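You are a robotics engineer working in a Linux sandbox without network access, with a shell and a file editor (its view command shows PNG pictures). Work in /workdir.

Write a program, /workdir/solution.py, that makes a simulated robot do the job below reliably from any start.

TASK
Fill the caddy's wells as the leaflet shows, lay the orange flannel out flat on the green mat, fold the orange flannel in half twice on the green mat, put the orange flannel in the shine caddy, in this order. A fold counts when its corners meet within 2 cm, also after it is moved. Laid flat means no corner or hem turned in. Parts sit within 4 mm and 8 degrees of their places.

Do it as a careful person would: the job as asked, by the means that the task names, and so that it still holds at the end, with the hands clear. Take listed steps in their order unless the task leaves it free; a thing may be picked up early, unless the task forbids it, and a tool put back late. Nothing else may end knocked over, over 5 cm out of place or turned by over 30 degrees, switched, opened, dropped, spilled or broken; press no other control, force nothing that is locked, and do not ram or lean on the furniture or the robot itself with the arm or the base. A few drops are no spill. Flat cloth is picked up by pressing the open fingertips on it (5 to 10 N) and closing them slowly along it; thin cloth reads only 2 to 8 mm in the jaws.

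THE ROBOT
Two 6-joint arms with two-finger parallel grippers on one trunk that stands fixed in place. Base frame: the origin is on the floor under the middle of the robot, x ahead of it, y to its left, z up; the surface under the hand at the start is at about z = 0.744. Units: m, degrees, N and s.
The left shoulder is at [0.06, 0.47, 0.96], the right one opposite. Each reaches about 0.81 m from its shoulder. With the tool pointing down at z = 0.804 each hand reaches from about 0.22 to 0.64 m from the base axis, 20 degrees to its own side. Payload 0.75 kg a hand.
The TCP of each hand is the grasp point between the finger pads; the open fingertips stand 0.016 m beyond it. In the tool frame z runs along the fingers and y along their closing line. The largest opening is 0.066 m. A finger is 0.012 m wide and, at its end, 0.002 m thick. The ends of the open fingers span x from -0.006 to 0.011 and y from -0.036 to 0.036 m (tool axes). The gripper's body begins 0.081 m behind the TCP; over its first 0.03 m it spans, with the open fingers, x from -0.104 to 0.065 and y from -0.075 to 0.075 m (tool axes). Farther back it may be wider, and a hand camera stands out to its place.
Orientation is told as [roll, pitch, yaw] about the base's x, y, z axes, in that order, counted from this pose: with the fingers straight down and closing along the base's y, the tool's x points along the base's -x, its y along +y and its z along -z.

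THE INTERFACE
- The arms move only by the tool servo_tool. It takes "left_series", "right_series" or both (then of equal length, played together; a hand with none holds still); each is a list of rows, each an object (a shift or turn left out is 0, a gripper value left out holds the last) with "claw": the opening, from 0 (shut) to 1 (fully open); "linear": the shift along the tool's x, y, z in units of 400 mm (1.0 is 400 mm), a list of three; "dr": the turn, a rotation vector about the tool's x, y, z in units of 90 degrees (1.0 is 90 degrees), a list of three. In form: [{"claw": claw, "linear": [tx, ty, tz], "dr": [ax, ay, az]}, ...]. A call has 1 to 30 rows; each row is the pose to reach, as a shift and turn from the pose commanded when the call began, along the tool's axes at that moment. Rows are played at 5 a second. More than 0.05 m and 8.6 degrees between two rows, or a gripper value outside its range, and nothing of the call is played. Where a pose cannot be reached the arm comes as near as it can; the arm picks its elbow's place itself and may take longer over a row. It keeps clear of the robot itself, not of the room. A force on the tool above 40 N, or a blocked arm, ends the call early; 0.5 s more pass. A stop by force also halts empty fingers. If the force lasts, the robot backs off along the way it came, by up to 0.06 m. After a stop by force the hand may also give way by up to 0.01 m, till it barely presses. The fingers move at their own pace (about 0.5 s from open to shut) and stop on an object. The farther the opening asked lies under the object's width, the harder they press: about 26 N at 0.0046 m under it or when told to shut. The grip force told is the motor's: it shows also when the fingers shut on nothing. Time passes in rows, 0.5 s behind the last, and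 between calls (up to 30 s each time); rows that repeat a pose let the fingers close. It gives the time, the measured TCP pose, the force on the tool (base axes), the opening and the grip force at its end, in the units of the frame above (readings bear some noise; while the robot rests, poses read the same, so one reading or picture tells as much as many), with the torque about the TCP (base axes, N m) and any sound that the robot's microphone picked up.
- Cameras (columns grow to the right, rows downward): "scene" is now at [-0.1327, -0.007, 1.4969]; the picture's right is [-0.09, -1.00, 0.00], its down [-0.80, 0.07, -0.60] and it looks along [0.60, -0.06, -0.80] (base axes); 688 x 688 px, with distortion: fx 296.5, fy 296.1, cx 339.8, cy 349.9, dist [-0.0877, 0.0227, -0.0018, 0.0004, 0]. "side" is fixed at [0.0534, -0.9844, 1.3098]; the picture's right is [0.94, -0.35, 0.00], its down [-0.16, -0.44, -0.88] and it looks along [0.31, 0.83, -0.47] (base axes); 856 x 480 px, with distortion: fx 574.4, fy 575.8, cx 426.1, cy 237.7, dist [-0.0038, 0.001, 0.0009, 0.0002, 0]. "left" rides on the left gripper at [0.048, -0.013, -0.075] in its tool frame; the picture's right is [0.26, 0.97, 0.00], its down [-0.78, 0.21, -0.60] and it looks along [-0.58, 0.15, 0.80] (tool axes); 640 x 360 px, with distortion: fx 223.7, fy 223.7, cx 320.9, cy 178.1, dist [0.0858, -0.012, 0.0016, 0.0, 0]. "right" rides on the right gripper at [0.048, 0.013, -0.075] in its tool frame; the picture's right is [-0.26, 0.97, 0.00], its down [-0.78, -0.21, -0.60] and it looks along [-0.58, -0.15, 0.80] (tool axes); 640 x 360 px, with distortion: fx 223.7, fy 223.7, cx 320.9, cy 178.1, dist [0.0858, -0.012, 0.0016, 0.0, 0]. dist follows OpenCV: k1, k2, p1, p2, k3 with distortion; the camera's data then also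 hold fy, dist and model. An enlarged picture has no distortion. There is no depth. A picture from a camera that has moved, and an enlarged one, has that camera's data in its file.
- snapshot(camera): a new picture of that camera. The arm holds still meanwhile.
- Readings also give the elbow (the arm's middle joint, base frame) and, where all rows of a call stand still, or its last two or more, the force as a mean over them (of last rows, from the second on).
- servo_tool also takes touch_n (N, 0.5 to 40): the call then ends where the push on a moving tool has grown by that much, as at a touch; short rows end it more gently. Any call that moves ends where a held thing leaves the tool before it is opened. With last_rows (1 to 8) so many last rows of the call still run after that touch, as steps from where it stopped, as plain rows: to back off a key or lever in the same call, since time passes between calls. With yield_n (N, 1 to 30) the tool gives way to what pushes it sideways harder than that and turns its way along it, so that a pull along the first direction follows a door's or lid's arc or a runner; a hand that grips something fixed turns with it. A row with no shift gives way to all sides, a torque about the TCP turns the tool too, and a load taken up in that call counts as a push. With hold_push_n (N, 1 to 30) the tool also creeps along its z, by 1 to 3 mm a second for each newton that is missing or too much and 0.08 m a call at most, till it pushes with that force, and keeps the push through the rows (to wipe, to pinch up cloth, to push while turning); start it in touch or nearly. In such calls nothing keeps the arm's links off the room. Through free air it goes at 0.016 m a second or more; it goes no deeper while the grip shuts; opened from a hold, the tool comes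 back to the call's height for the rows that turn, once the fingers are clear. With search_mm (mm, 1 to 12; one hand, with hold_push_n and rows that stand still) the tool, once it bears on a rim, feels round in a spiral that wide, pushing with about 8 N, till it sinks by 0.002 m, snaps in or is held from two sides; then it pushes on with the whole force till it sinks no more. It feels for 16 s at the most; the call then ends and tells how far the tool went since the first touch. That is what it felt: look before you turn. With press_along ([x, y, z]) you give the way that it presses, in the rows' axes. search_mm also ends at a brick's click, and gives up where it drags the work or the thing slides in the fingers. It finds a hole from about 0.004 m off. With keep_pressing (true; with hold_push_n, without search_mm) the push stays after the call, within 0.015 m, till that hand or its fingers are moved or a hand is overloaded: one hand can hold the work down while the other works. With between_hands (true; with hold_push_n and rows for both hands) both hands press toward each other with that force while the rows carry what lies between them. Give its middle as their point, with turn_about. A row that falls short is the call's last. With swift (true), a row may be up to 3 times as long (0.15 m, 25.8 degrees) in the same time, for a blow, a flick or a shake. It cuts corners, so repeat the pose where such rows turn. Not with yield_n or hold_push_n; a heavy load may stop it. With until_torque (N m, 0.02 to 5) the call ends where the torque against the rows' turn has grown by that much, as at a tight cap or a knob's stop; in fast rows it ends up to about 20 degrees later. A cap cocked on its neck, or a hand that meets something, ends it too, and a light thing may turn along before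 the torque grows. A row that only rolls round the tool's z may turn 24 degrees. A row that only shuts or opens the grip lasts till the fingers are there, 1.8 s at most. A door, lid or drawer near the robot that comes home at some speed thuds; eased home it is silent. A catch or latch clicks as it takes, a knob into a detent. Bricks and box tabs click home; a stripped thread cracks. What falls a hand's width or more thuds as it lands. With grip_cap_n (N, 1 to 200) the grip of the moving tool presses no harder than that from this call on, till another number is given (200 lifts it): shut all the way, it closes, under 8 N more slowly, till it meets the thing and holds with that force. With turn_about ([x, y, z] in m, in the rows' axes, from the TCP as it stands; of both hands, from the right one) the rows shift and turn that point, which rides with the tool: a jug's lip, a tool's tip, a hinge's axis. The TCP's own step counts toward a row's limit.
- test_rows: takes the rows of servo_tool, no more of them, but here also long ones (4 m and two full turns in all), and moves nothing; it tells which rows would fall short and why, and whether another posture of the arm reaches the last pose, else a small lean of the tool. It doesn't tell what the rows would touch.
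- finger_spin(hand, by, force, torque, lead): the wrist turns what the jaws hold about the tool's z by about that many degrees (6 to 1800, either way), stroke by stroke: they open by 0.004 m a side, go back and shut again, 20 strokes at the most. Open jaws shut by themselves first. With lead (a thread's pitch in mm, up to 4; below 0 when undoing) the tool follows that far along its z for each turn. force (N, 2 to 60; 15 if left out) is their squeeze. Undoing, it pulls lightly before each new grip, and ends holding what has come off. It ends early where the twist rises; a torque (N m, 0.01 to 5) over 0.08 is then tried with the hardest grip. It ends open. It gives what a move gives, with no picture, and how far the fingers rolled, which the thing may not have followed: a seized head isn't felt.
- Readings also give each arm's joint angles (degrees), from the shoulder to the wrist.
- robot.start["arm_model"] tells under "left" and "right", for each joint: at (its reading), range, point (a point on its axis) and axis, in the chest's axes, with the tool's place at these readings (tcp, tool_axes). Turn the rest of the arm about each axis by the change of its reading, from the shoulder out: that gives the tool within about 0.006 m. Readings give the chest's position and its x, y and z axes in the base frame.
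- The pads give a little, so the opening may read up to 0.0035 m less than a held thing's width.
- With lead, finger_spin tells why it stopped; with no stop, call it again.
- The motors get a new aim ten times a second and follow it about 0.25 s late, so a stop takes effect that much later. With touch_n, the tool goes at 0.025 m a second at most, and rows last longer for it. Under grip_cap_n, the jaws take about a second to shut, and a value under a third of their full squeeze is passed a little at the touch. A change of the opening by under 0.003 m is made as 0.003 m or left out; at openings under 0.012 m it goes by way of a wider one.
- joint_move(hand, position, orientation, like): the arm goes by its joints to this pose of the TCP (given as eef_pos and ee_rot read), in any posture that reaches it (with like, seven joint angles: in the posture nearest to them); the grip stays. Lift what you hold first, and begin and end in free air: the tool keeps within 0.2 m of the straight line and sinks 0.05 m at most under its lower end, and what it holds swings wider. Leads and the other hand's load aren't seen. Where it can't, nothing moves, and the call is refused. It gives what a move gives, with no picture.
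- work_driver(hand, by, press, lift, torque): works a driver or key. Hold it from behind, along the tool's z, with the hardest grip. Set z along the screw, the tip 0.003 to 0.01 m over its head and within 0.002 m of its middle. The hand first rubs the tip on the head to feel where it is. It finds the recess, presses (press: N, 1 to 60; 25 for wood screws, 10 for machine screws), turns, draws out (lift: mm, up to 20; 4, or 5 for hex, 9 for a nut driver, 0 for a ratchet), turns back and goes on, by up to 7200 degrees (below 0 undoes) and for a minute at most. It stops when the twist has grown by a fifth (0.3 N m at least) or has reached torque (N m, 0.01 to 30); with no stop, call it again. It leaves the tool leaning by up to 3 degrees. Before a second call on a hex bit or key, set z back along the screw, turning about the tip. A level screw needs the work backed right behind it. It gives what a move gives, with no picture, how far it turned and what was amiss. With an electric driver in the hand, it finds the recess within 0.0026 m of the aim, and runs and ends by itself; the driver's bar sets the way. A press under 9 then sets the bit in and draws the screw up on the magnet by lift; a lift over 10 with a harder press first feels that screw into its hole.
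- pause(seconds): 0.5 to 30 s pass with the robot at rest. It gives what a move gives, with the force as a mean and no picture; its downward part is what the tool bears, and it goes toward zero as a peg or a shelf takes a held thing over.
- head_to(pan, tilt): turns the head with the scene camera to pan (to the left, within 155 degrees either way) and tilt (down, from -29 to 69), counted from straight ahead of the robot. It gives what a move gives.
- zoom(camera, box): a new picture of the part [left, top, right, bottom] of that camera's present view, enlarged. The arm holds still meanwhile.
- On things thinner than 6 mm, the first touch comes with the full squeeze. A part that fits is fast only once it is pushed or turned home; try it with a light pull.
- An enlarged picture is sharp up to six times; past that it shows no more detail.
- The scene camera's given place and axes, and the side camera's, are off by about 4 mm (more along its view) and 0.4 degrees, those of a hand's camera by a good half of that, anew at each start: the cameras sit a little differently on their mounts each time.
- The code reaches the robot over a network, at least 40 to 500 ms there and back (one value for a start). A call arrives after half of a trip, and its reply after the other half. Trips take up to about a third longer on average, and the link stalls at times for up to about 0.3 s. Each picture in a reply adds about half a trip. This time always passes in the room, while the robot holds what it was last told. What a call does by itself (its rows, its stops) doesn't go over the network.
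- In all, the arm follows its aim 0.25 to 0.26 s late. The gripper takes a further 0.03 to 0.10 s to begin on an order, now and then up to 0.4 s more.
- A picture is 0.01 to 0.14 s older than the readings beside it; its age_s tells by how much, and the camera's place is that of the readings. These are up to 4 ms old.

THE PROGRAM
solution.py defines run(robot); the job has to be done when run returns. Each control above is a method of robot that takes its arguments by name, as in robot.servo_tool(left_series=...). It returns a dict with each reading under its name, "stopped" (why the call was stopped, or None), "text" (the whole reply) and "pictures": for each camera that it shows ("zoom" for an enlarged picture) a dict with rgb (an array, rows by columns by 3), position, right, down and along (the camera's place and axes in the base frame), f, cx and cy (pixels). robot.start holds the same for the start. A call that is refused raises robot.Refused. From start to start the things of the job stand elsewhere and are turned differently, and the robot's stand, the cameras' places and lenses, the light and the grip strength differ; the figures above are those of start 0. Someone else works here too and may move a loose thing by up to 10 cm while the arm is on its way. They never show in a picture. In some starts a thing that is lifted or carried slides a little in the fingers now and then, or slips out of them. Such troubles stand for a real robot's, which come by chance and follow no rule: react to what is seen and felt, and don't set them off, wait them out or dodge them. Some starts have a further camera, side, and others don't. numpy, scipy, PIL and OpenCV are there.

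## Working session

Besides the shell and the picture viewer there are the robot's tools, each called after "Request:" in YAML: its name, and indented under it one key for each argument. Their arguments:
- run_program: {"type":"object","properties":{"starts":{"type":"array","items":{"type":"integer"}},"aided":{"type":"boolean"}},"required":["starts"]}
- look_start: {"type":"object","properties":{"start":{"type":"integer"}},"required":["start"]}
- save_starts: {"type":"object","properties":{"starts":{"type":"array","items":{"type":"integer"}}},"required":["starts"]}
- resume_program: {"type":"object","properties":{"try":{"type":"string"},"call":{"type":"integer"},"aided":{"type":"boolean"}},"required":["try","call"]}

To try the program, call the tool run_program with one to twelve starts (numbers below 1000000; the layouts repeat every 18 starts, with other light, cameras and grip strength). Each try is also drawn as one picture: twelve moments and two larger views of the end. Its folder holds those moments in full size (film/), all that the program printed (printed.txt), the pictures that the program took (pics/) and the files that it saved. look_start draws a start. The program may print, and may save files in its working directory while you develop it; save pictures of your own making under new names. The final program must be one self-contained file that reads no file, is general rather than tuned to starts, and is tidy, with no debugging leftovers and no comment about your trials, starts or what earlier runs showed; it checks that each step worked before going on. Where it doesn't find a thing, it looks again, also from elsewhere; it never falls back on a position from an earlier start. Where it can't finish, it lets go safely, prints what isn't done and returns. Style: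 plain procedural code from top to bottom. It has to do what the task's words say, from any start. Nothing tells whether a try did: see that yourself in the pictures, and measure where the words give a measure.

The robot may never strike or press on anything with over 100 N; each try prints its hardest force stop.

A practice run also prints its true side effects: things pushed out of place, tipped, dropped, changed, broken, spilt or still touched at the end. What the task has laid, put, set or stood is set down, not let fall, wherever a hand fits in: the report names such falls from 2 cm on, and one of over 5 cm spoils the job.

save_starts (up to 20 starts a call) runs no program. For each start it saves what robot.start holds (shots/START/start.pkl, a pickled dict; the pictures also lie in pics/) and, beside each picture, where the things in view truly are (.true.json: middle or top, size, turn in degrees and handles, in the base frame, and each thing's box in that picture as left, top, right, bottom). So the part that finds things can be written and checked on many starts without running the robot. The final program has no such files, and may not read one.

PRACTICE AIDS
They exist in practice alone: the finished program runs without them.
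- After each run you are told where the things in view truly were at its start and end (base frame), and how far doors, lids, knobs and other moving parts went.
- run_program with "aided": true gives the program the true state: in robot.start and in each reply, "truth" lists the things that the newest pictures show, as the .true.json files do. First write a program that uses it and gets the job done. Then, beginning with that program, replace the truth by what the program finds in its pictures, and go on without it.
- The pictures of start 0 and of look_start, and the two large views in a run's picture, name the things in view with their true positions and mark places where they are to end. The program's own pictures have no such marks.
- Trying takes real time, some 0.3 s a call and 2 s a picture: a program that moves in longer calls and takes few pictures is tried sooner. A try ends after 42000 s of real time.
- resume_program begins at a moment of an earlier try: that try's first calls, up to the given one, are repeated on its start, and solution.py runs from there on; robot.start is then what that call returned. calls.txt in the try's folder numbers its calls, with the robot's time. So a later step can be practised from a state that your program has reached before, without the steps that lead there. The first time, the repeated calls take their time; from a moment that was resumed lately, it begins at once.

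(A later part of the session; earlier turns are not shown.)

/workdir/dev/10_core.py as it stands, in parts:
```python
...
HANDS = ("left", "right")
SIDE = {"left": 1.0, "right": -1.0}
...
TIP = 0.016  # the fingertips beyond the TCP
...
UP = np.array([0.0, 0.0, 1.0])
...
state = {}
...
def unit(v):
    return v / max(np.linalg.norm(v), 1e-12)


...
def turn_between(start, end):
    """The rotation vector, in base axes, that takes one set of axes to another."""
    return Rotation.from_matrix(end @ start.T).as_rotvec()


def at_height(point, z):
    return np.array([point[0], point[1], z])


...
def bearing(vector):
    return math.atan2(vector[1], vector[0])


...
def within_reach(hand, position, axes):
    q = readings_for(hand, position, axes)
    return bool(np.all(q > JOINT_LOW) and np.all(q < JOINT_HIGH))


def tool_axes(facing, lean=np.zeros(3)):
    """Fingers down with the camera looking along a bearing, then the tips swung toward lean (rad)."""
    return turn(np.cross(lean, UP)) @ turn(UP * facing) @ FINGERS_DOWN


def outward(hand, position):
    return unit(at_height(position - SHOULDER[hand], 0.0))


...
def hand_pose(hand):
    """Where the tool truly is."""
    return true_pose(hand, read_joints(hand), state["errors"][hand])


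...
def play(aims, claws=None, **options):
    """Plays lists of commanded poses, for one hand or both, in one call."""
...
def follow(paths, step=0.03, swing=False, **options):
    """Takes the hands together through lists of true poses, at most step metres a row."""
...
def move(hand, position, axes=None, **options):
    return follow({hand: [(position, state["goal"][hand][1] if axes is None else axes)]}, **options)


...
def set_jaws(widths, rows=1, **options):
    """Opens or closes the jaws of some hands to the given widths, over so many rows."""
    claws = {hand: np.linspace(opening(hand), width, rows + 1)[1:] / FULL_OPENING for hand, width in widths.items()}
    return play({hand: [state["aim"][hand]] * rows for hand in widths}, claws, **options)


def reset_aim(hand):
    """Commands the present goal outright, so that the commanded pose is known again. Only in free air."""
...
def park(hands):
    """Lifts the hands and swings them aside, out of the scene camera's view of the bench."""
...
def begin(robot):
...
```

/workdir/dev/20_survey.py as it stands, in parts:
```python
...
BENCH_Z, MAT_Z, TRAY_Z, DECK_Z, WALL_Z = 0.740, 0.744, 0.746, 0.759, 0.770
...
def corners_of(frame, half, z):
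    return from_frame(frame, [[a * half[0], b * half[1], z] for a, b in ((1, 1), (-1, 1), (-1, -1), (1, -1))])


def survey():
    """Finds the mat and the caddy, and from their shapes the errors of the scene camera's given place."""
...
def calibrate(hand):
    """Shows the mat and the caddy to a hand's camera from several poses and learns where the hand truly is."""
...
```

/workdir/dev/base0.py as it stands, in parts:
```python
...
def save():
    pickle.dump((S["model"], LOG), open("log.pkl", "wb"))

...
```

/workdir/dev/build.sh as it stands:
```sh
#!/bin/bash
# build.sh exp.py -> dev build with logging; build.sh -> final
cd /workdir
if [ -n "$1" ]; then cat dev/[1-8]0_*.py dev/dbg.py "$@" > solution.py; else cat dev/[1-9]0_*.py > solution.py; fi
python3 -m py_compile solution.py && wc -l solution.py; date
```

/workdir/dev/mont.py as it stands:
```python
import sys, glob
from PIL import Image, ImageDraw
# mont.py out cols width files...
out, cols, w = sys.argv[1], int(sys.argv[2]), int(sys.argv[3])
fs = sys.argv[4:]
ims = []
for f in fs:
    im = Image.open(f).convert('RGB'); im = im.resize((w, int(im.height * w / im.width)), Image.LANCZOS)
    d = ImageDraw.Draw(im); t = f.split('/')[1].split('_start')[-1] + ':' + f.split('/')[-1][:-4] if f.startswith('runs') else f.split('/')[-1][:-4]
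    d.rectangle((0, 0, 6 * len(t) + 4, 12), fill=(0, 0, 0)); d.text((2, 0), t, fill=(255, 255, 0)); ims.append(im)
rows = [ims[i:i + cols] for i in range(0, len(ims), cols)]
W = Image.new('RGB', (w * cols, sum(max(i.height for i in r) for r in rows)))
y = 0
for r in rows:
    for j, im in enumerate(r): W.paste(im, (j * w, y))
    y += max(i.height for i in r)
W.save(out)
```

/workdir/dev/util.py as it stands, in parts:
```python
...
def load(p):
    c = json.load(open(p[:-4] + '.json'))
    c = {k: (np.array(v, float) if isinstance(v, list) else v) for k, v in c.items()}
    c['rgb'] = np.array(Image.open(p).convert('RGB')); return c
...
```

```bash
cd /workdir && cat runs/005_start4/calls.txt | head -5 | cut -c1-200 && cat > dev/dbg.py <<'E'


import pickle, time, copy, base64, zlib
CALLS = []
VIEWS = []
MARKS = {}
BASE = [0]
_command = command
def command(name, **arguments):
    try:
        reply = _command(name, **arguments)
    except state["robot"].Refused as e:
        log("REFUSED", name, str(e)[:200]); raise
    if reply.get("truth"):
        state.setdefault("truth", {}).update({t["name"]: t for t in reply["truth"]})
    CALLS.append((name, arguments, {k: v for k, v in reply.items() if k not in ("pictures",)}))
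    if reply.get("stopped"): log("STOPPED", name, str(reply["stopped"])[:150])
    return reply
def _keep(f):
    def g(*a, **k):
        v = f(*a, **k); VIEWS.append((len(CALLS), dict({k: x for k, x in v.items() if k != "rgb"}, truth=dict(state.get("truth", {}))))); return v
    return g
hand_view, scene_zoom, scene_view = _keep(hand_view), _keep(scene_zoom), _keep(scene_view)
def log(*a):
    with np.printoptions(precision=4, suppress=True, linewidth=250), open("log.txt", "a") as f:
        print(BASE[0] + len(CALLS), "t%.0f" % state["readings"]["clock"], *a, file=f)
def thing(name):
    return state.get("truth", {}).get(name) or [t for t in state["robot"].start["truth"] if t["name"] == name][0]
def show(hand, tag=""):
    p, R = hand_pose(hand); g, G = state["goal"][hand]; r = state["readings"]
    log(tag, hand, p, "miss", np.round((p - g) * 1000, 1), np.round(np.degrees(turn_between(G, R)), 1), "F", r[hand + "_wrist_force"], "w", r[hand + "_grip_width"], r[hand + "_finger_force"])
def _plain():
    s = {k: v for k, v in state.items() if k not in ("robot", "lens", "readings")}
    s["lens"] = dict({k: v for k, v in state["lens"].items() if k not in ("rgb", "colours")}, shape=state["lens"]["rgb"].shape)
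    s["readings"] = {k: v for k, v in state["readings"].items() if k not in ("pictures", "text", "truth")}
    return copy.deepcopy(s)
def mark(name):
    MARKS[name] = (BASE[0] + len(CALLS), _plain()); log("MARK", name); dump()
def restore(robot):
    n, s = pickle.loads(zlib.decompress(base64.b64decode(SAVED)))
    BASE[0] = n; state.update(s); state["robot"] = robot
    state["lens"]["rgb"] = np.zeros(state["lens"]["shape"], np.uint8)
    log("RESTORED", robot.start.get("clock"))
def dump():
    pickle.dump((CALLS, VIEWS, _plain()), open("log.pkl", "wb")); pickle.dump(MARKS, open("marks.pkl", "wb"))
def guarded(f):
    def run(robot):
        try:
            f(robot)
        except Exception:
            import traceback
            log(traceback.format_exc()); print(traceback.format_exc()[-400:])
        dump()
    return run
E
cat > dev/resume.py <<'E'
import sys, pickle, base64, zlib
m = pickle.load(open(sys.argv[1] + '/marks.pkl', 'rb'))[sys.argv[2]]
open('/workdir/dev/_state.py', 'w').write('\nSAVED = %r\n' % base64.b64encode(zlib.compress(pickle.dumps(m))))
print('call', m[0], 'clock', m[1]['readings']['clock'])
E
cat > dev/40_cloth.py <<'E'


# ---------------------------------------------------------------- handling cloth

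FINGERTIP = np.array([0.003, 0.0, TIP])  # midway between the ends of the fingers, in tool axes


def tips_at(point, axes):
    return point - axes @ FINGERTIP, axes


def tips_of(hand):
    position, axes = hand_pose(hand)
    return position + axes @ FINGERTIP


def reaches(hand, position, axes):
    """Whether a pose can be reached with a little to spare."""
    return within_reach(hand, position + 0.012 * outward(hand, position) - 0.01 * UP, axes)


def leaning(hand, point, facing, toward=None, most=80):
    """The pose with the fingertips at a point that leans least, toward a direction or away from the shoulder."""
    toward = outward(hand, point) if toward is None else toward
    for lean in range(0, most + 1, 2):
        pose = tips_at(point, tool_axes(facing, math.radians(lean) * toward))
        if reaches(hand, *pose):
            return pose
    return None


def shifted(pose, shift):
    return pose[0] + shift, pose[1]


def pinch(poses, width=0.03, push=7.0, rows=8):
    """Presses the open fingertips on the cloth and closes them along it."""
    follow({hand: [shifted(pose, 0.08 * UP)] for hand, pose in poses.items()}, step=0.045, swing=True)
    set_jaws({hand: width for hand in poses})
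    follow({hand: [shifted(pose, 0.012 * UP)] for hand, pose in poses.items()}, step=0.02)
    for hand in poses: show(hand, "over")
    follow({hand: [shifted(pose, -0.003 * UP)] for hand, pose in poses.items()}, step=0.005)
    for hand in poses: show(hand, "down")
    play({hand: [state["aim"][hand]] * 4 for hand in poses}, hold_push_n=push)
    for hand in poses: show(hand, "push")
    set_jaws({hand: 0.0 for hand in poses}, rows, hold_push_n=push)
    for hand in poses: show(hand, "shut")
    follow({hand: [shifted(pose, 0.03 * UP)] for hand, pose in poses.items()}, step=0.015)
    for hand in poses:
        show(hand, "up")
        reset_aim(hand)
        show(hand, "reset")


def let_go(hands, width=0.03):
    set_jaws({hand: width for hand in hands}, 3)
    follow({hand: [shifted(state["goal"][hand], 0.08 * UP)] for hand in hands}, step=0.03)
E
cat > dev/e4.py <<'E'

def cloth(tag=""):
    t = thing("orange flannel"); c = np.array(t["own_corners"])
    log("CLOTH", tag, t["lies_open"], t["own_corners"], "top", t["top_z"], "sides", np.linalg.norm(c - np.roll(c, 1, 0), axis=1))
    return c

def look(tag, centre=None, r=0.22):
    m = state["mat"] if centre is None else centre
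    scene_zoom(corners_of([m[0], m[1], 0], (r, r), MAT_Z if centre is None else centre[2]))
    return cloth(tag)

def drag(hand, start, end, length):
    d = unit(end - start); facing = bearing(outward(hand, (start + end) / 2))
    p = tips_of(hand)
    follow({hand: [leaning(hand, at_height(p, 0.95), bearing(outward(hand, p))), leaning(hand, at_height(start, MAT_Z + length + 0.02), facing)]}, swing=True, step=0.04)
    look("hanging", at_height(start, 0.95), 0.25)
    path = [leaning(hand, at_height(start + s * (end - start), MAT_Z + 0.006 + h * length), facing) for s, h in ((0.15, 0.9), (0.5, 0.55), (0.9, 0.12), (1, 0))]
    follow({hand: path}, step=0.03)
    let_go([hand]); park([hand])

@guarded
def run(robot):
    begin(robot); park(HANDS); survey()
    log("mat", state["mat"], thing("green mat")["top"], "caddy", state["caddy"])
    for hand in HANDS:
        calibrate(hand); log(hand, state["errors"][hand])
        for dx, lean in ((0.0, 0), (0.1, 25)):
            p = np.array([0.33 + dx, 0.0, MAT_Z + 0.02]); out = outward(hand, p)
            move(hand, *tips_at(p + 0.05 * UP, tool_axes(bearing(out), out * math.radians(lean))), swing=True)
            move(hand, *shifted(state["goal"][hand], -0.06 * UP), step=0.02); show(hand)
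            aim = state["goal"][hand]
            move(hand, *shifted(aim, -0.022 * UP), step=0.004); show(hand, "pressed"); log("TIPS", tips_of(hand))
            move(hand, *shifted(aim, 0.05 * UP))
        park([hand])
    mark("calibrated")
    scene_zoom(corners_of([*thing("orange flannel")["centre"][:2], 0], (0.13, 0.13), MAT_Z))
    c = cloth("start"); mid = np.array(thing("orange flannel")["centre"])
    k = np.argmax(np.linalg.norm(c - mid, axis=1) - 0.3 * c[:, 0])
    p = at_height(c[k] + 0.022 * unit(mid - c[k]), BENCH_Z)
    pinch({"left": leaning("left", p, bearing(outward("left", p)))})
    hand_view("left")
    x = min(state["mat"][0] - 0.02, 0.42)
    drag("left", np.array([x, -0.17, 0]), np.array([x, 0.22, 0]), 0.35)
    c = look("dragged", np.array([x, 0.03, MAT_Z]), 0.24)
    mark("dragged")
    best = max(((i, j) for i in range(4) for j in ((i + 1) % 4, (i - 1) % 4) if c[i, 1] > -0.05 and c[j, 1] < 0.1 and c[i, 1] > c[j, 1] + 0.05),
               key=lambda ij: np.linalg.norm(c[ij[0]] - c[ij[1]]) - 0.3 * (c[ij[0], 0] + c[ij[1], 0]))
    mid = np.array(thing("orange flannel")["centre"]); poses = {}
    for hand, k in zip(HANDS, best):
        p = at_height(c[k] + 0.022 * unit(mid - c[k]), MAT_Z)
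        poses[hand] = leaning(hand, p, bearing(outward(hand, p)))
    log("pair", best)
    pinch(poses)
    for hand in HANDS: hand_view(hand)
    m = state["mat"] + [-0.03, -0.25 * state["mat"][1], 0]
    def both(x, z, half=0.11):
        return {hand: [leaning(hand, np.array([x, m[1] + SIDE[hand] * half, z]), -0.7 * SIDE[hand])] for hand in HANDS}
    follow({hand: [shifted(state["goal"][hand], 0.1 * UP)] for hand in HANDS})
    follow(both(m[0], 1.04, 0.10))
    look("two", np.array([m[0], m[1], 0.92]), 0.2)
    follow(both(m[0] + 0.13, 1.03))
    look("two", np.array([m[0] + 0.13, m[1], 0.92]), 0.2)
    for hand in HANDS: show(hand)
    legs = [both(m[0] + dx, z) for dx, z in ((0.12, 0.99), (0.0, 0.88), (-0.10, 0.78), (-0.12, 0.75))]
    follow({hand: [leg[hand][0] for leg in legs] for hand in HANDS})
    look("laid")
    let_go(HANDS); park(HANDS)
    look("released")
    mark("flat")
E
dev/build.sh dev/e4.py
```

```text
1 0.9 s joint_move
2 1.8 s joint_move
3 7.4 s servo_tool
4 7.6 s snapshot
5 7.9 s zoom
940 solution.py
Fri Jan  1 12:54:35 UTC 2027
```

Request:
run_program:
  starts: [3,5,7,16]
  aided: true

```text
start 3: the program ran to its end; ended at 154 s after 97 calls; force stops 0; side effects: none; picture: runs/006_start3/film.png
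truly, at the start (base frame, m): wax tin middle [0.38, 0.354, 0.753], turned -11.0 degrees; dauber middle [0.336, 0.139, 0.779], turned -23.0 degrees; cream jar middle [0.301, 0.279, 0.764], turned 109.0 degrees; edge dye bottle middle [0.296, 0.374, 0.777], turned -120.0 degrees; orange flannel middle [0.579, 0.285, 0.755], its own corners [[0.613, 0.268, 0.741], [0.58, 0.194, 0.741], [0.61, 0.187, 0.741], [0.486, 0.32, 0.741]], 35% lying open; green mat top [0.445, -0.085, 0.744], turned -90.0 degrees; caddy top [0.475, -0.41, 0.746], turned -90.0 degrees; steel shank middle [0.38, 0.523, 0.76], turned 0.0 degrees; heel dowel middle [0.473, 0.525, 0.769], turned 0.0 degrees; heel dowel middle [0.518, 0.525, 0.769], turned 0.0 degrees; rubber top piece middle [0.344, 0.585, 0.762], turned 0.0 degrees; cork filler middle [0.447, 0.586, 0.76], turned 0.0 degrees; toe plate middle [0.541, 0.585, 0.761], turned 0.0 degrees
truly, at the end (base frame, m): wax tin middle [0.38, 0.354, 0.753], turned -11.0 degrees; dauber middle [0.336, 0.139, 0.779], turned -23.0 degrees; cream jar middle [0.301, 0.279, 0.764], turned 109.0 degrees; edge dye bottle middle [0.296, 0.374, 0.777], turned -120.0 degrees; orange flannel middle [0.462, -0.165, 0.753], its own corners [[0.435, -0.163, 0.745], [0.532, -0.115, 0.768], [0.286, -0.198, 0.752], [0.502, -0.119, 0.748]], 34% lying open; green mat top [0.445, -0.085, 0.744], turned -90.0 degrees; caddy top [0.475, -0.41, 0.746], turned -90.0 degrees; rubber top piece middle [0.344, 0.585, 0.762], turned 0.0 degrees; dark heel lift middle [0.344, 0.673, 0.761], turned 0.0 degrees; steel shank middle [0.38, 0.523, 0.76], turned 0.0 degrees; cork filler middle [0.447, 0.586, 0.76], turned 0.0 degrees; dark heel lift middle [0.444, 0.673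, 0.761], turned 0.0 degrees; parts board middle [0.445, 0.665, 0.756], turned -90.0 degrees; heel dowel middle [0.473, 0.525, 0.769], turned 0.0 degrees; leather sole middle [0.445, 0.773, 0.768], turned 0.0 degrees; heel dowel middle [0.518, 0.525, 0.769], turned 0.0 degrees

start 5: the program ran to its end; ended at 117 s after 75 calls; force stops 0; side effects: none; picture: runs/006_start5/film.png
truly, at the start (base frame, m): wax tin middle [0.352, 0.513, 0.753], turned 90.0 degrees; dauber middle [0.337, 0.302, 0.779], turned -141.0 degrees; cream jar middle [0.345, 0.402, 0.764], turned -33.0 degrees; edge dye bottle middle [0.435, 0.313, 0.777], turned 137.0 degrees; orange flannel middle [0.593, 0.403, 0.756], its own corners [[0.616, 0.38, 0.741], [0.583, 0.298, 0.741], [0.624, 0.305, 0.742], [0.514, 0.458, 0.741]], 32% lying open; green mat top [0.445, 0.065, 0.744], turned -90.0 degrees; caddy top [0.475, -0.26, 0.746], turned -90.0 degrees; shine caddy middle [0.435, -0.26, 0.756], turned -90.0 degrees; steel shank middle [0.38, 0.673, 0.76], turned 0.0 degrees; heel dowel middle [0.473, 0.675, 0.769], turned 0.0 degrees; heel dowel middle [0.518, 0.675, 0.769], turned 0.0 degrees
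truly, at the end (base frame, m): wax tin middle [0.352, 0.513, 0.753], turned 90.0 degrees; dauber middle [0.337, 0.302, 0.779], turned -141.0 degrees; cream jar middle [0.345, 0.402, 0.764], turned -33.0 degrees; edge dye bottle middle [0.435, 0.313, 0.777], turned 137.0 degrees; orange flannel middle [0.592, 0.406, 0.755], its own corners [[0.616, 0.38, 0.741], [0.583, 0.298, 0.741], [0.612, 0.303, 0.742], [0.51, 0.464, 0.741]], 33% lying open; green mat top [0.445, 0.065, 0.744], turned -90.0 degrees; caddy top [0.475, -0.26, 0.746], turned -90.0 degrees; steel shank middle [0.38, 0.673, 0.76], turned 0.0 degrees; rubber top piece middle [0.344, 0.735, 0.762], turned 0.0 degrees; heel dowel middle [0.473, 0.675, 0.769], turned 0.0 degrees; cork filler middle [0.447, 0.736, 0.76], turned 0.0 degrees; dark heel lift middle [0.344, 0.823, 0.761], turned 0.0 degrees; toe half middle [0.478, -0.698, 0.761], turned 0.0 degrees; heel dowel middle [0.518, 0.675, 0.769], turned 0.0 degrees; toe half middle [0.477, -0.782, 0.761], turned 0.0 degrees; dark heel lift middle [0.444, 0.823, 0.761], turned 0.0 degrees
):
  File "solution.py", line 866, in run
    f(robot)
    ~^^^^^^^
  File "solution.py", line 917, in run
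    best = max(((i, j) for i in range(4) for j in ((i + 1) % 4, (i - 1) % 4) if c[i, 1] > -0.05 and c[j, 1] < 0.1 and c[i, 1] > c[j, 1] + 0.05),
               key=lambda ij: np.linalg.norm(c[ij[0]] - c[ij[1]]) - 0.3 * (c[ij[0], 0] + c[ij[1], 0]))
ValueError: max() iterable argument is empty

start 7: the program ran to its end; ended at 117 s after 75 calls; force stops 0; side effects: none; picture: runs/006_start7/film.png
truly, at the start (base frame, m): wax tin middle [0.327, 0.327, 0.753], turned 171.0 degrees; dauber middle [0.307, 0.157, 0.779], turned -72.0 degrees; cream jar middle [0.402, 0.125, 0.764], turned -127.0 degrees; edge dye bottle middle [0.305, 0.067, 0.777], turned -38.0 degrees; orange flannel middle [0.548, 0.2, 0.755], its own corners [[0.584, 0.195, 0.741], [0.605, 0.104, 0.741], [0.622, 0.14, 0.743], [0.471, 0.199, 0.741]], 32% lying open; green mat top [0.445, -0.135, 0.744], turned -90.0 degrees; caddy top [0.475, -0.46, 0.746], turned -90.0 degrees; shine caddy middle [0.435, -0.46, 0.756], turned -90.0 degrees; leaflet middle [0.724, -0.276, 0.873], turned -93.0 degrees
truly, at the end (base frame, m): wax tin middle [0.327, 0.327, 0.753], turned 171.0 degrees; dauber middle [0.307, 0.157, 0.779], turned -72.0 degrees; cream jar middle [0.402, 0.125, 0.764], turned -127.0 degrees; edge dye bottle middle [0.305, 0.067, 0.777], turned -38.0 degrees; orange flannel middle [0.543, 0.196, 0.754], its own corners [[0.586, 0.195, 0.741], [0.606, 0.103, 0.741], [0.615, 0.137, 0.743], [0.467, 0.191, 0.742]], 34% lying open; green mat top [0.445, -0.135, 0.744], turned -90.0 degrees; caddy top [0.475, -0.46, 0.746], turned -90.0 degrees; dark heel lift middle [0.344, 0.623, 0.761], turned 0.0 degrees; rubber top piece middle [0.344, 0.535, 0.762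], turned 0.0 degrees; dark heel lift middle [0.444, 0.623, 0.761], turned 0.0 degrees; steel shank middle [0.38, 0.473, 0.76], turned 0.0 degrees; cork filler middle [0.447, 0.536, 0.76], turned 0.0 degrees; leather sole middle [0.445, 0.723, 0.768], turned 0.0 degrees; parts board middle [0.445, 0.615, 0.756], turned -90.0 degrees; heel dowel middle [0.473, 0.475, 0.769], turned 0.0 degrees; shine caddy middle [0.435, -0.46, 0.756], turned -90.0 degrees
):
  File "solution.py", line 866, in run
    f(robot)
    ~^^^^^^^
  File "solution.py", line 917, in run
    best = max(((i, j) for i in range(4) for j in ((i + 1) % 4, (i - 1) % 4) if c[i, 1] > -0.05 and c[j, 1] < 0.1 and c[i, 1] > c[j, 1] + 0.05),
               key=lambda ij: np.linalg.norm(c[ij[0]] - c[ij[1]]) - 0.3 * (c[ij[0], 0] + c[ij[1], 0]))
ValueError: max() iterable argument is empty

start 16: the program ran to its end; ended at 168 s after 97 calls; force stops 1, the hardest at 40 N; side effects: none; picture: runs/006_start16/film.png
truly, at the start (base frame, m): wax tin middle [0.326, 0.432, 0.753], turned -46.0 degrees; dauber middle [0.463, 0.463, 0.779], turned -102.0 degrees; cream jar middle [0.451, 0.294, 0.764], turned 157.0 degrees; edge dye bottle middle [0.341, 0.328, 0.777], turned 33.0 degrees; orange flannel middle [0.623, 0.375, 0.757], its own corners [[0.663, 0.368, 0.741], [0.658, 0.281, 0.741], [0.696, 0.303, 0.743], [0.518, 0.397, 0.741]], 30% lying open; green mat top [0.495, 0.015, 0.744], turned -90.0 degrees; caddy top [0.525, -0.31, 0.746], turned -90.0 degrees; steel shank middle [0.43, 0.623, 0.76], turned 0.0 degrees; shine caddy middle [0.485, -0.31, 0.756], turned -90.0 degrees
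truly, at the end (base frame, m): wax tin middle [0.326, 0.432, 0.753], turned -46.0 degrees; dauber middle [0.463, 0.463, 0.779], turned -102.0 degrees; cream jar middle [0.451, 0.294, 0.764], turned 157.0 degrees; edge dye bottle middle [0.341, 0.328, 0.777], turned 33.0 degrees; orange flannel middle [0.49, 0.109, 0.759], its own corners [[0.587, 0.121, 0.75], [0.474, 0.109, 0.745], [0.581, 0.109, 0.748], [0.343, 0.145, 0.767]], 31% lying open; green mat top [0.495, 0.015, 0.744], turned -90.0 degrees; caddy top [0.525, -0.31, 0.746], turned -90.0 degrees; rubber top piece middle [0.394, 0.685, 0.762], turned 0.0 degrees; steel shank middle [0.43, 0.623, 0.76], turned 0.0 degrees; dark heel lift middle [0.394, 0.773, 0.761], turned 0.0 degrees; cork filler middle [0.497, 0.686, 0.76], turned 0.0 degrees; heel dowel middle [0.523, 0.625, 0.769], turned 0.0 degrees; dark heel lift middle [0.494, 0.773, 0.761], turned 0.0 degrees; parts board middle [0.495, 0.765, 0.756], turned -90.0 degrees; toe half middle [0.528, -0.748, 0.761], turned 0.0 degrees; heel dowel middle [0.568, 0.625, 0.769], turned 0.0 degrees
```

```bash
cd /workdir; cut -c1-260 runs/006_start3/log.txt; grep -h "TIPS\|shut\|STOP\| up \|push\|down" runs/006_start{5,7,16}/log.txt | cut -c1-200; python3 dev/mont.py pics/m.png 4 400 $(ls runs/006_start3/pics/*.png | tail -10) $(ls runs/006_start16/pics/*.png | tail -10)
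```

```text
6 t7 mat [ 0.4482 -0.0807  0.0015] [0.445, -0.085, 0.744] caddy [ 0.4382 -0.4063  0.0003]
23 t27 left [ 0.0215 -0.0004 -0.0064 -0.0622  0.0058  0.0084  0.      0.0008  0.0014  0.0088  0.0049 -0.0006  0.     -0.     -0.     -0.0009  0.0001 -0.0009  0.0017  0.0062  0.0007  0.0024 -0.0009 -0.0003 -0.004   0.0014  0.0001 -0.0023  0.0011 -0.006 ]
25 t34  left [ 0.3324 -0.0015  0.7712] miss [0.9 1.1 1.2] [ 0.2 -0.2 -0.2] F [1.6, -1.9, 3.0] w 0.066 0.2
26 t36 pressed left [ 0.3324 -0.0013  0.7613] miss [ 0.9  1.3 13.3] [ 0.5  0.1 -0.9] F [-2.7, 5.2, 22.7] w 0.0656 0.0
26 t36 TIPS [0.331  0.0014 0.7453]
29 t40  left [0.4283 0.004  0.7687] miss [ 0.8  0.8 -1.1] [-0.  -0.1  0.2] F [1.5, -1.8, 1.7] w 0.066 0.0
30 t41 pressed left [0.4315 0.0008 0.7628] miss [ 4.  -2.3 15. ] [-0.7 -0.4  0.4] F [-16.6, 19.6, 20.1] w 0.066 0.1
30 t41 TIPS [ 0.4341 -0.0025  0.7471]
49 t69 right [ 0.0023 -0.006   0.0017 -0.001  -0.0213  0.0435 -0.      0.0013  0.0002  0.0039  0.002  -0.0013  0.     -0.      0.      0.0013 -0.0005 -0.0023 -0.0011  0.0037 -0.0007  0.0013  0.0004 -0.0001 -0.002   0.0012  0.0042 -0.0016 -0.0005  0.0052]
51 t76  right [0.3308 0.002  0.7677] miss [-0.7 -0.6 -2.3] [-0.2  0.   0.8] F [0.1, 1.5, 3.1] w 0.066 0.1
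52 t78 pressed right [0.3307 0.0021 0.7616] miss [-0.8 -0.5 13.6] [-0.1 -0.1  0.6] F [-3.4, -5.7, 21.9] w 0.0658 0.1
52 t78 TIPS [ 0.3293 -0.0006  0.7456]
55 t82  right [ 0.427  -0.0049  0.7669] miss [-0.5 -1.7 -2.9] [0.1 0.1 0.2] F [-0.3, -1.2, 3.4] w 0.066 0.0
56 t84 pressed right [0.4315 0.0005 0.7634] miss [ 4.   3.6 15.6] [ 0.6 -0.4 -0.1] F [-15.5, -17.0, 21.5] w 0.066 0.1
56 t84 TIPS [0.4341 0.0038 0.7477]
58 t90 MARK calibrated
59 t90 CLOTH start 0.35 [[0.613, 0.268, 0.741], [0.58, 0.194, 0.741], [0.61, 0.187, 0.741], [0.486, 0.32, 0.741]] top 0.79 sides [0.1372 0.081  0.0308 0.1818]
62 t96 over left [0.5072 0.3088 0.7673] miss [-2.1 -2.5 -0.7] [-0.1  0.1 -0.4] F [1.5, -1.4, 3.2] w 0.0299 0.1
63 t97 down left [0.5075 0.309  0.7594] miss [-1.7 -2.3  6.4] [-0.1  0.  -0.5] F [-9.9, 4.3, 15.7] w 0.0299 0.0
64 t98 push left [0.5079 0.3089 0.7595] miss [-1.3 -2.4  6.5] [-0.2  0.1 -0.4] F [-4.3, 1.1, 7.1] w 0.0299 0.0
65 t101 shut left [0.5097 0.3085 0.7595] miss [ 0.5 -2.8  6.5] [-0.2 -0.3 -0.6] F [-1.2, -0.1, 9.6] w 0.0019 27.5
66 t102 up left [0.5091 0.309  0.7901] miss [-0.1 -2.3  4.1] [ 0.2  0.2 -0.7] F [-0.3, 0.7, -4.8] w 0.0017 28.6
67 t103 reset left [0.5129 0.3074 0.792 ] miss [ 3.7 -3.9  6. ] [-0.2 -0.9 -0.6] F [7.1, -3.3, -2.3] w 0.0017 28.1
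70 t108 CLOTH hanging 0.14 [[0.415, -0.26, 0.894], [0.4, -0.175, 0.802], [0.37, -0.165, 0.916], [0.381, -0.154, 1.081]] top 1.119 sides [0.2176 0.1262 0.1183 0.1657]
75 t119 CLOTH dragged 0.28 [[0.449, 0.012, 0.748], [0.41, -0.005, 0.745], [0.422, 0.015, 0.756], [0.356, 0.231, 0.753]] top 0.778 sides [0.238  0.0426 0.0258 0.2259]
75 t119 MARK dragged
75 t119 pair (3, 0)
78 t127 over left [0.3636 0.2099 0.7716] miss [-1.8  1.7 -0.4] [ 0.2  0.1 -0.4] F [1.8, -1.3, 2.6] w 0.0303 0.1
78 t127 over right [0.4377 0.03   0.7719] miss [ 0.1 -0.3 -0.3] [ 0.1 -0.3 -0.4] F [0.2, -0.4, 3.5] w 0.0299 0.1
79 t128 down left [0.3637 0.2101 0.759 ] miss [-1.6  1.9  2. ] [ 0.2  0.1 -0.4] F [-3.3, 2.9, 11.4] w 0.0303 0.0
79 t128 down right [0.4389 0.0325 0.7681] miss [ 1.3  2.2 10.9] [ 0.6 -0.7 -0.3] F [-8.0, -11.2, 11.4] w 0.0299 0.1
80 t129 push left [0.3637 0.2101 0.759 ] miss [-1.6  1.9  2. ] [ 0.2  0.1 -0.4] F [-1.5, 1.6, 10.1] w 0.0303 0.0
80 t129 push right [0.4393 0.0333 0.7682] miss [ 1.7  3.  10.9] [ 0.8 -0.8 -0.3] F [2.1, 1.5, 9.2] w 0.0299 0.1
81 t133 shut left [0.3654 0.2101 0.7591] miss [0.1 1.9 2.1] [ 0.1 -0.1 -0.5] F [-3.8, 3.1, 9.7] w 0.0 22.1
81 t133 shut right [0.4375 0.0371 0.7681] miss [-0.1  6.8 10.8] [ 1.3 -0.9 -0. ] F [-6.7, -8.2, 8.8] w 0.002 28.0
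82 t134 up left [0.367  0.2077 0.7909] miss [ 1.7 -0.5  0.9] [ 0.1  0.  -0.5] F [-1.2, 0.5, -4.0] w 0.0 21.6
83 t135 reset left [0.3672 0.2074 0.7917] miss [ 1.9 -0.8  1.7] [ 0.  -0.1 -0.5] F [-0.9, 0.0, -5.8] w 0.0 21.4
83 t135 up right [0.4358 0.0331 0.7923] miss [-1.8  2.7  2. ] [0.1 0.1 0.1] F [0.5, 1.6, -5.1] w 0.002 28.1
84 t136 reset right [0.436  0.0332 0.7931] miss [-1.6  2.8  2.8] [ 0.1  0.  -0.1] F [3.0, 3.1, -4.4] w 0.002 28.2
89 t140 CLOTH two 0.1 [[0.447, -0.148, 0.748], [0.502, -0.194, 0.816], [0.407, -0.174, 1.053], [0.454, -0.144, 0.798]] top 1.053 sides [0.0506 0.0988 0.2561 0.261 ]
91 t142 CLOTH two 0.15 [[0.468, -0.139, 0.745], [0.642, -0.155, 0.813], [0.532, -0.185, 1.04], [0.558, -0.14, 0.795]] top 1.04 sides [0.103  0.1875 0.254  0.2505]
91 t142  left [0.5462 0.0542 1.0462] miss [2.8 0.4 1.3] [-0.2 -0.1  0. ] F [-11.1, 10.6, -3.2] w 0.0 21.7
91 t142  right [ 0.5443 -0.1703  1.0499] miss [-2.8  0.4  3.7] [ 0.2 -0.4 -0.1] F [-14.1, -8.2, -5.4] w 0.002 28.2
93 t145 CLOTH laid 0.33 [[0.435, -0.163, 0.745], [0.532, -0.122, 0.774], [0.288, -0.186, 0.76], [0.502, -0.119, 0.747]] top 0.779 sides [0.0802 0.1092 0.2526 0.2246]
97 t153 CLOTH released 0.34 [[0.435, -0.163, 0.745], [0.532, -0.115, 0.768], [0.286, -0.198, 0.752], [0.502, -0.119, 0.748]] top 0.772 sides [0.0802 0.1106 0.2601 0.23  ]
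97 t153 MARK flat
26 t35 TIPS [0.3306 0.0004 0.7446]
30 t41 TIPS [ 0.4359 -0.0024  0.7477]
52 t76 TIPS [ 0.3293 -0.0016  0.7455]
56 t82 TIPS [0.4341 0.0033 0.7467]
63 t94 down left [0.5349 0.4432 0.7589] miss [ 0.1 -2.2  5.9] [-0.2 -0.4  0.3] F [-6.9, 0.7, 15.0] w 0.0299 0.1
64 t96 push left [0.5346 0.4433 0.7591] miss [-0.2 -2.1  6.1] [-0.2 -0.3  0.3] F [-3.0, -0.8, 8.6] w 0.0301 0.0
65 t98 shut left [0.535  0.4393 0.7593] miss [ 0.2 -6.2  6.3] [-0.3 -0.3  0. ] F [-6.0, -1.4, 10.2] w 0.0 22.5
66 t100 up left [0.5362 0.4411 0.7903] miss [ 1.4 -4.3  4.3] [-0.1  0.1  0.1] F [3.4, -0.3, -4.7] w 0.0 23.0
26 t36 TIPS [0.33   0.0027 0.7442]
30 t41 TIPS [ 0.4363 -0.0032  0.7476]
52 t76 TIPS [0.3287 0.0001 0.7463]
56 t82 TIPS [0.4333 0.0048 0.748 ]
63 t95 down left [0.4958 0.1971 0.7605] miss [ 0.6 -0.6  7.5] [-0.  -0.2 -0.5] F [-8.7, 4.9, 13.0] w 0.0299 0.2
64 t97 push left [0.496  0.197  0.7606] miss [ 0.8 -0.7  7.6] [-0.  -0.2 -0.5] F [0.3, 0.0, 9.3] w 0.0299 0.1
65 t100 shut left [0.4979 0.1967 0.76  ] miss [ 2.7 -1.   7. ] [-0.2 -0.6 -0.6] F [-5.7, 4.3, 9.1] w 0.0 19.4
66 t102 up left [0.4967 0.1967 0.7879] miss [ 1.5 -1.   1.9] [ 0.2  0.  -0.6] F [0.5, 0.0, -4.8] w 0.0 19.2
26 t38 TIPS [0.3293 0.0006 0.7462]
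30 t44 STOPPED servo_tool stopped in row 6 (left hand): the force on the tool passed its limit at 40 N (the readings are from after the stop); the commanded pose is now the mea
30 t44 TIPS [ 0.4322 -0.0015  0.748 ]
52 t82 TIPS [ 0.3295 -0.0027  0.7456]
56 t88 TIPS [0.4337 0.0018 0.7479]
63 t101 down left [0.5397 0.3912 0.7587] miss [-2.6 -0.9  5.7] [0.2 0.1 0.1] F [-10.6, 2.0, 16.3] w 0.03 0.2
64 t103 push left [0.5396 0.3913 0.759 ] miss [-2.7 -0.8  6. ] [0.2 0.2 0.1] F [-2.8, 0.0, 7.8] w 0.03 0.2
65 t111 shut left [0.5407 0.391  0.7586] miss [-1.6 -1.1  5.6] [-0.1  0.   0.4] F [-4.1, 0.4, 9.2] w 0.0043 3.5
66 t112 up left [0.5415 0.3915 0.7897] miss [-0.8 -0.6  3.7] [0.2 0.4 0.2] F [-0.4, 0.5, -5.2] w 0.0013 33.2
79 t139 down left [0.3928 0.1755 0.7628] miss [-2.2  1.2  5.8] [-0.1 -0.4  0.1] F [-6.5, 4.2, 16.7] w 0.0297 0.0
79 t139 down right [ 0.427  -0.008   0.7642] miss [-0.7  1.3  7. ] [ 0.4 -0.  -0. ] F [-8.1, -9.6, 10.4] w 0.03 0.1
80 t140 push left [0.3929 0.1755 0.763 ] miss [-2.1  1.2  6. ] [-0.  -0.3  0.1] F [-1.0, 1.0, 6.7] w 0.0297 0.2
80 t140 push right [ 0.4271 -0.0078  0.7642] miss [-0.6  1.5  7. ] [ 0.4 -0.  -0. ] F [-4.5, -6.9, 9.1] w 0.03 0.0
81 t148 shut left [0.3943 0.1767 0.7632] miss [-0.7  2.4  6.2] [ 0.1 -0.2  0.3] F [-2.7, 3.5, 10.8] w 0.0013 17.9
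81 t148 shut right [ 0.4263 -0.0041  0.7638] miss [-1.5  5.3  6.6] [ 0.5 -0.2  0.1] F [-6.3, -7.6, 9.1] w 0.0 25.7
82 t150 up left [0.3956 0.1754 0.7978] miss [0.5 1.  7.8] [-0.1 -0.2  0.4] F [-0.4, 0.5, -5.1] w 0.0013 17.3
82 t150 up right [ 0.4252 -0.0056  0.7904] miss [-2.6  3.8  0.2] [0.1 0.1 0.1] F [-0.1, 1.7, -5.1] w 0.0 26.2
```

View /workdir/pics/m.png

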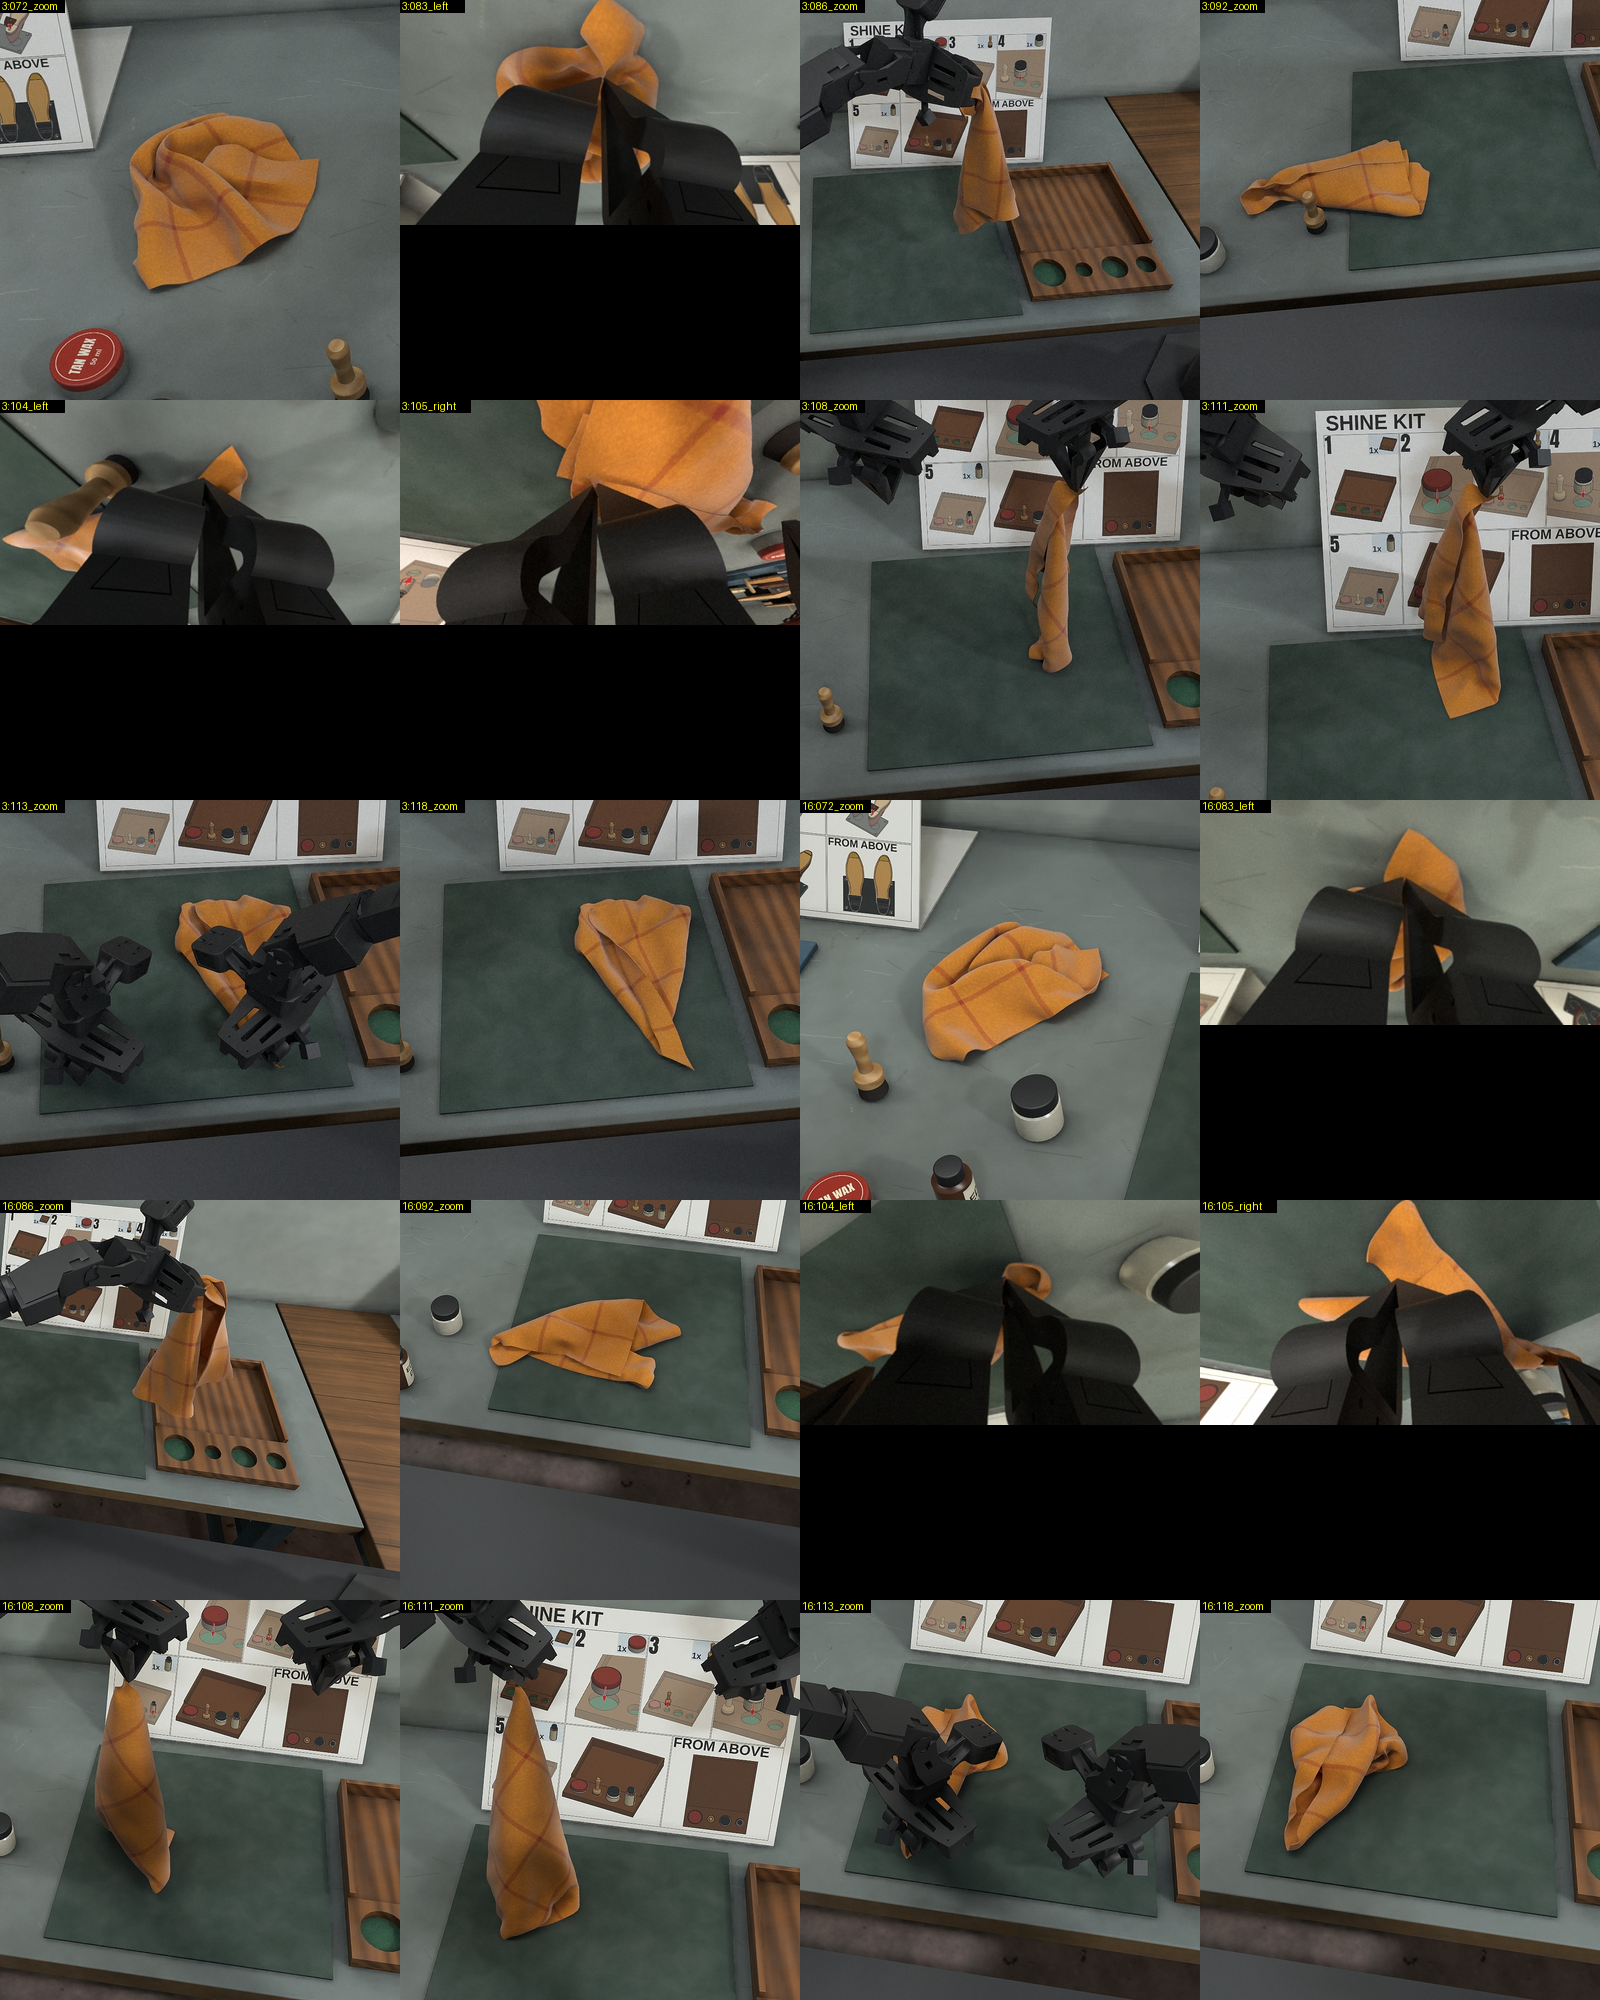

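```bash
cd /workdir && cat dev/mont.py; python3 - <<'E'
from PIL import Image
import glob
ims=[]
for f,b in (('runs/006_start3/pics/118_zoom.png',(270,130,570,500)),('runs/006_start16/pics/092_zoom.png',(130,130,530,370)),('runs/006_start5/pics/072_zoom.png',(130,150,600,540)),('runs/006_start7/pics/072_zoom.png',(130,150,600,540))):
    im=Image.open(f); print(im.size); im=im.crop(b); s=min(750/im.width,560/im.height); ims.append(im.resize((int(im.width*s),int(im.height*s)),Image.BICUBIC))
o=Image.new('RGB',(1500,1120))
for k,im in enumerate(ims): o.paste(im,(750*(k%2),560*(k//2)))
o.save('pics/m.png')
E
```

```text
import sys, glob
from PIL import Image, ImageDraw
# mont.py out cols width files...
out, cols, w = sys.argv[1], int(sys.argv[2]), int(sys.argv[3])
fs = sys.argv[4:]
ims = []
for f in fs:
    im = Image.open(f).convert('RGB'); im = im.resize((w, int(im.height * w / im.width)), Image.LANCZOS)
    d = ImageDraw.Draw(im); t = f.split('/')[1].split('_start')[-1] + ':' + f.split('/')[-1][:-4] if f.startswith('runs') else f.split('/')[-1][:-4]
    d.rectangle((0, 0, 6 * len(t) + 4, 12), fill=(0, 0, 0)); d.text((2, 0), t, fill=(255, 255, 0)); ims.append(im)
rows = [ims[i:i + cols] for i in range(0, len(ims), cols)]
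W = Image.new('RGB', (w * cols, sum(max(i.height for i in r) for r in rows)))
y = 0
for r in rows:
    for j, im in enumerate(r): W.paste(im, (j * w, y))
    y += max(i.height for i in r)
W.save(out)
(688, 688)
(688, 688)
(688, 688)
(688, 688)
```

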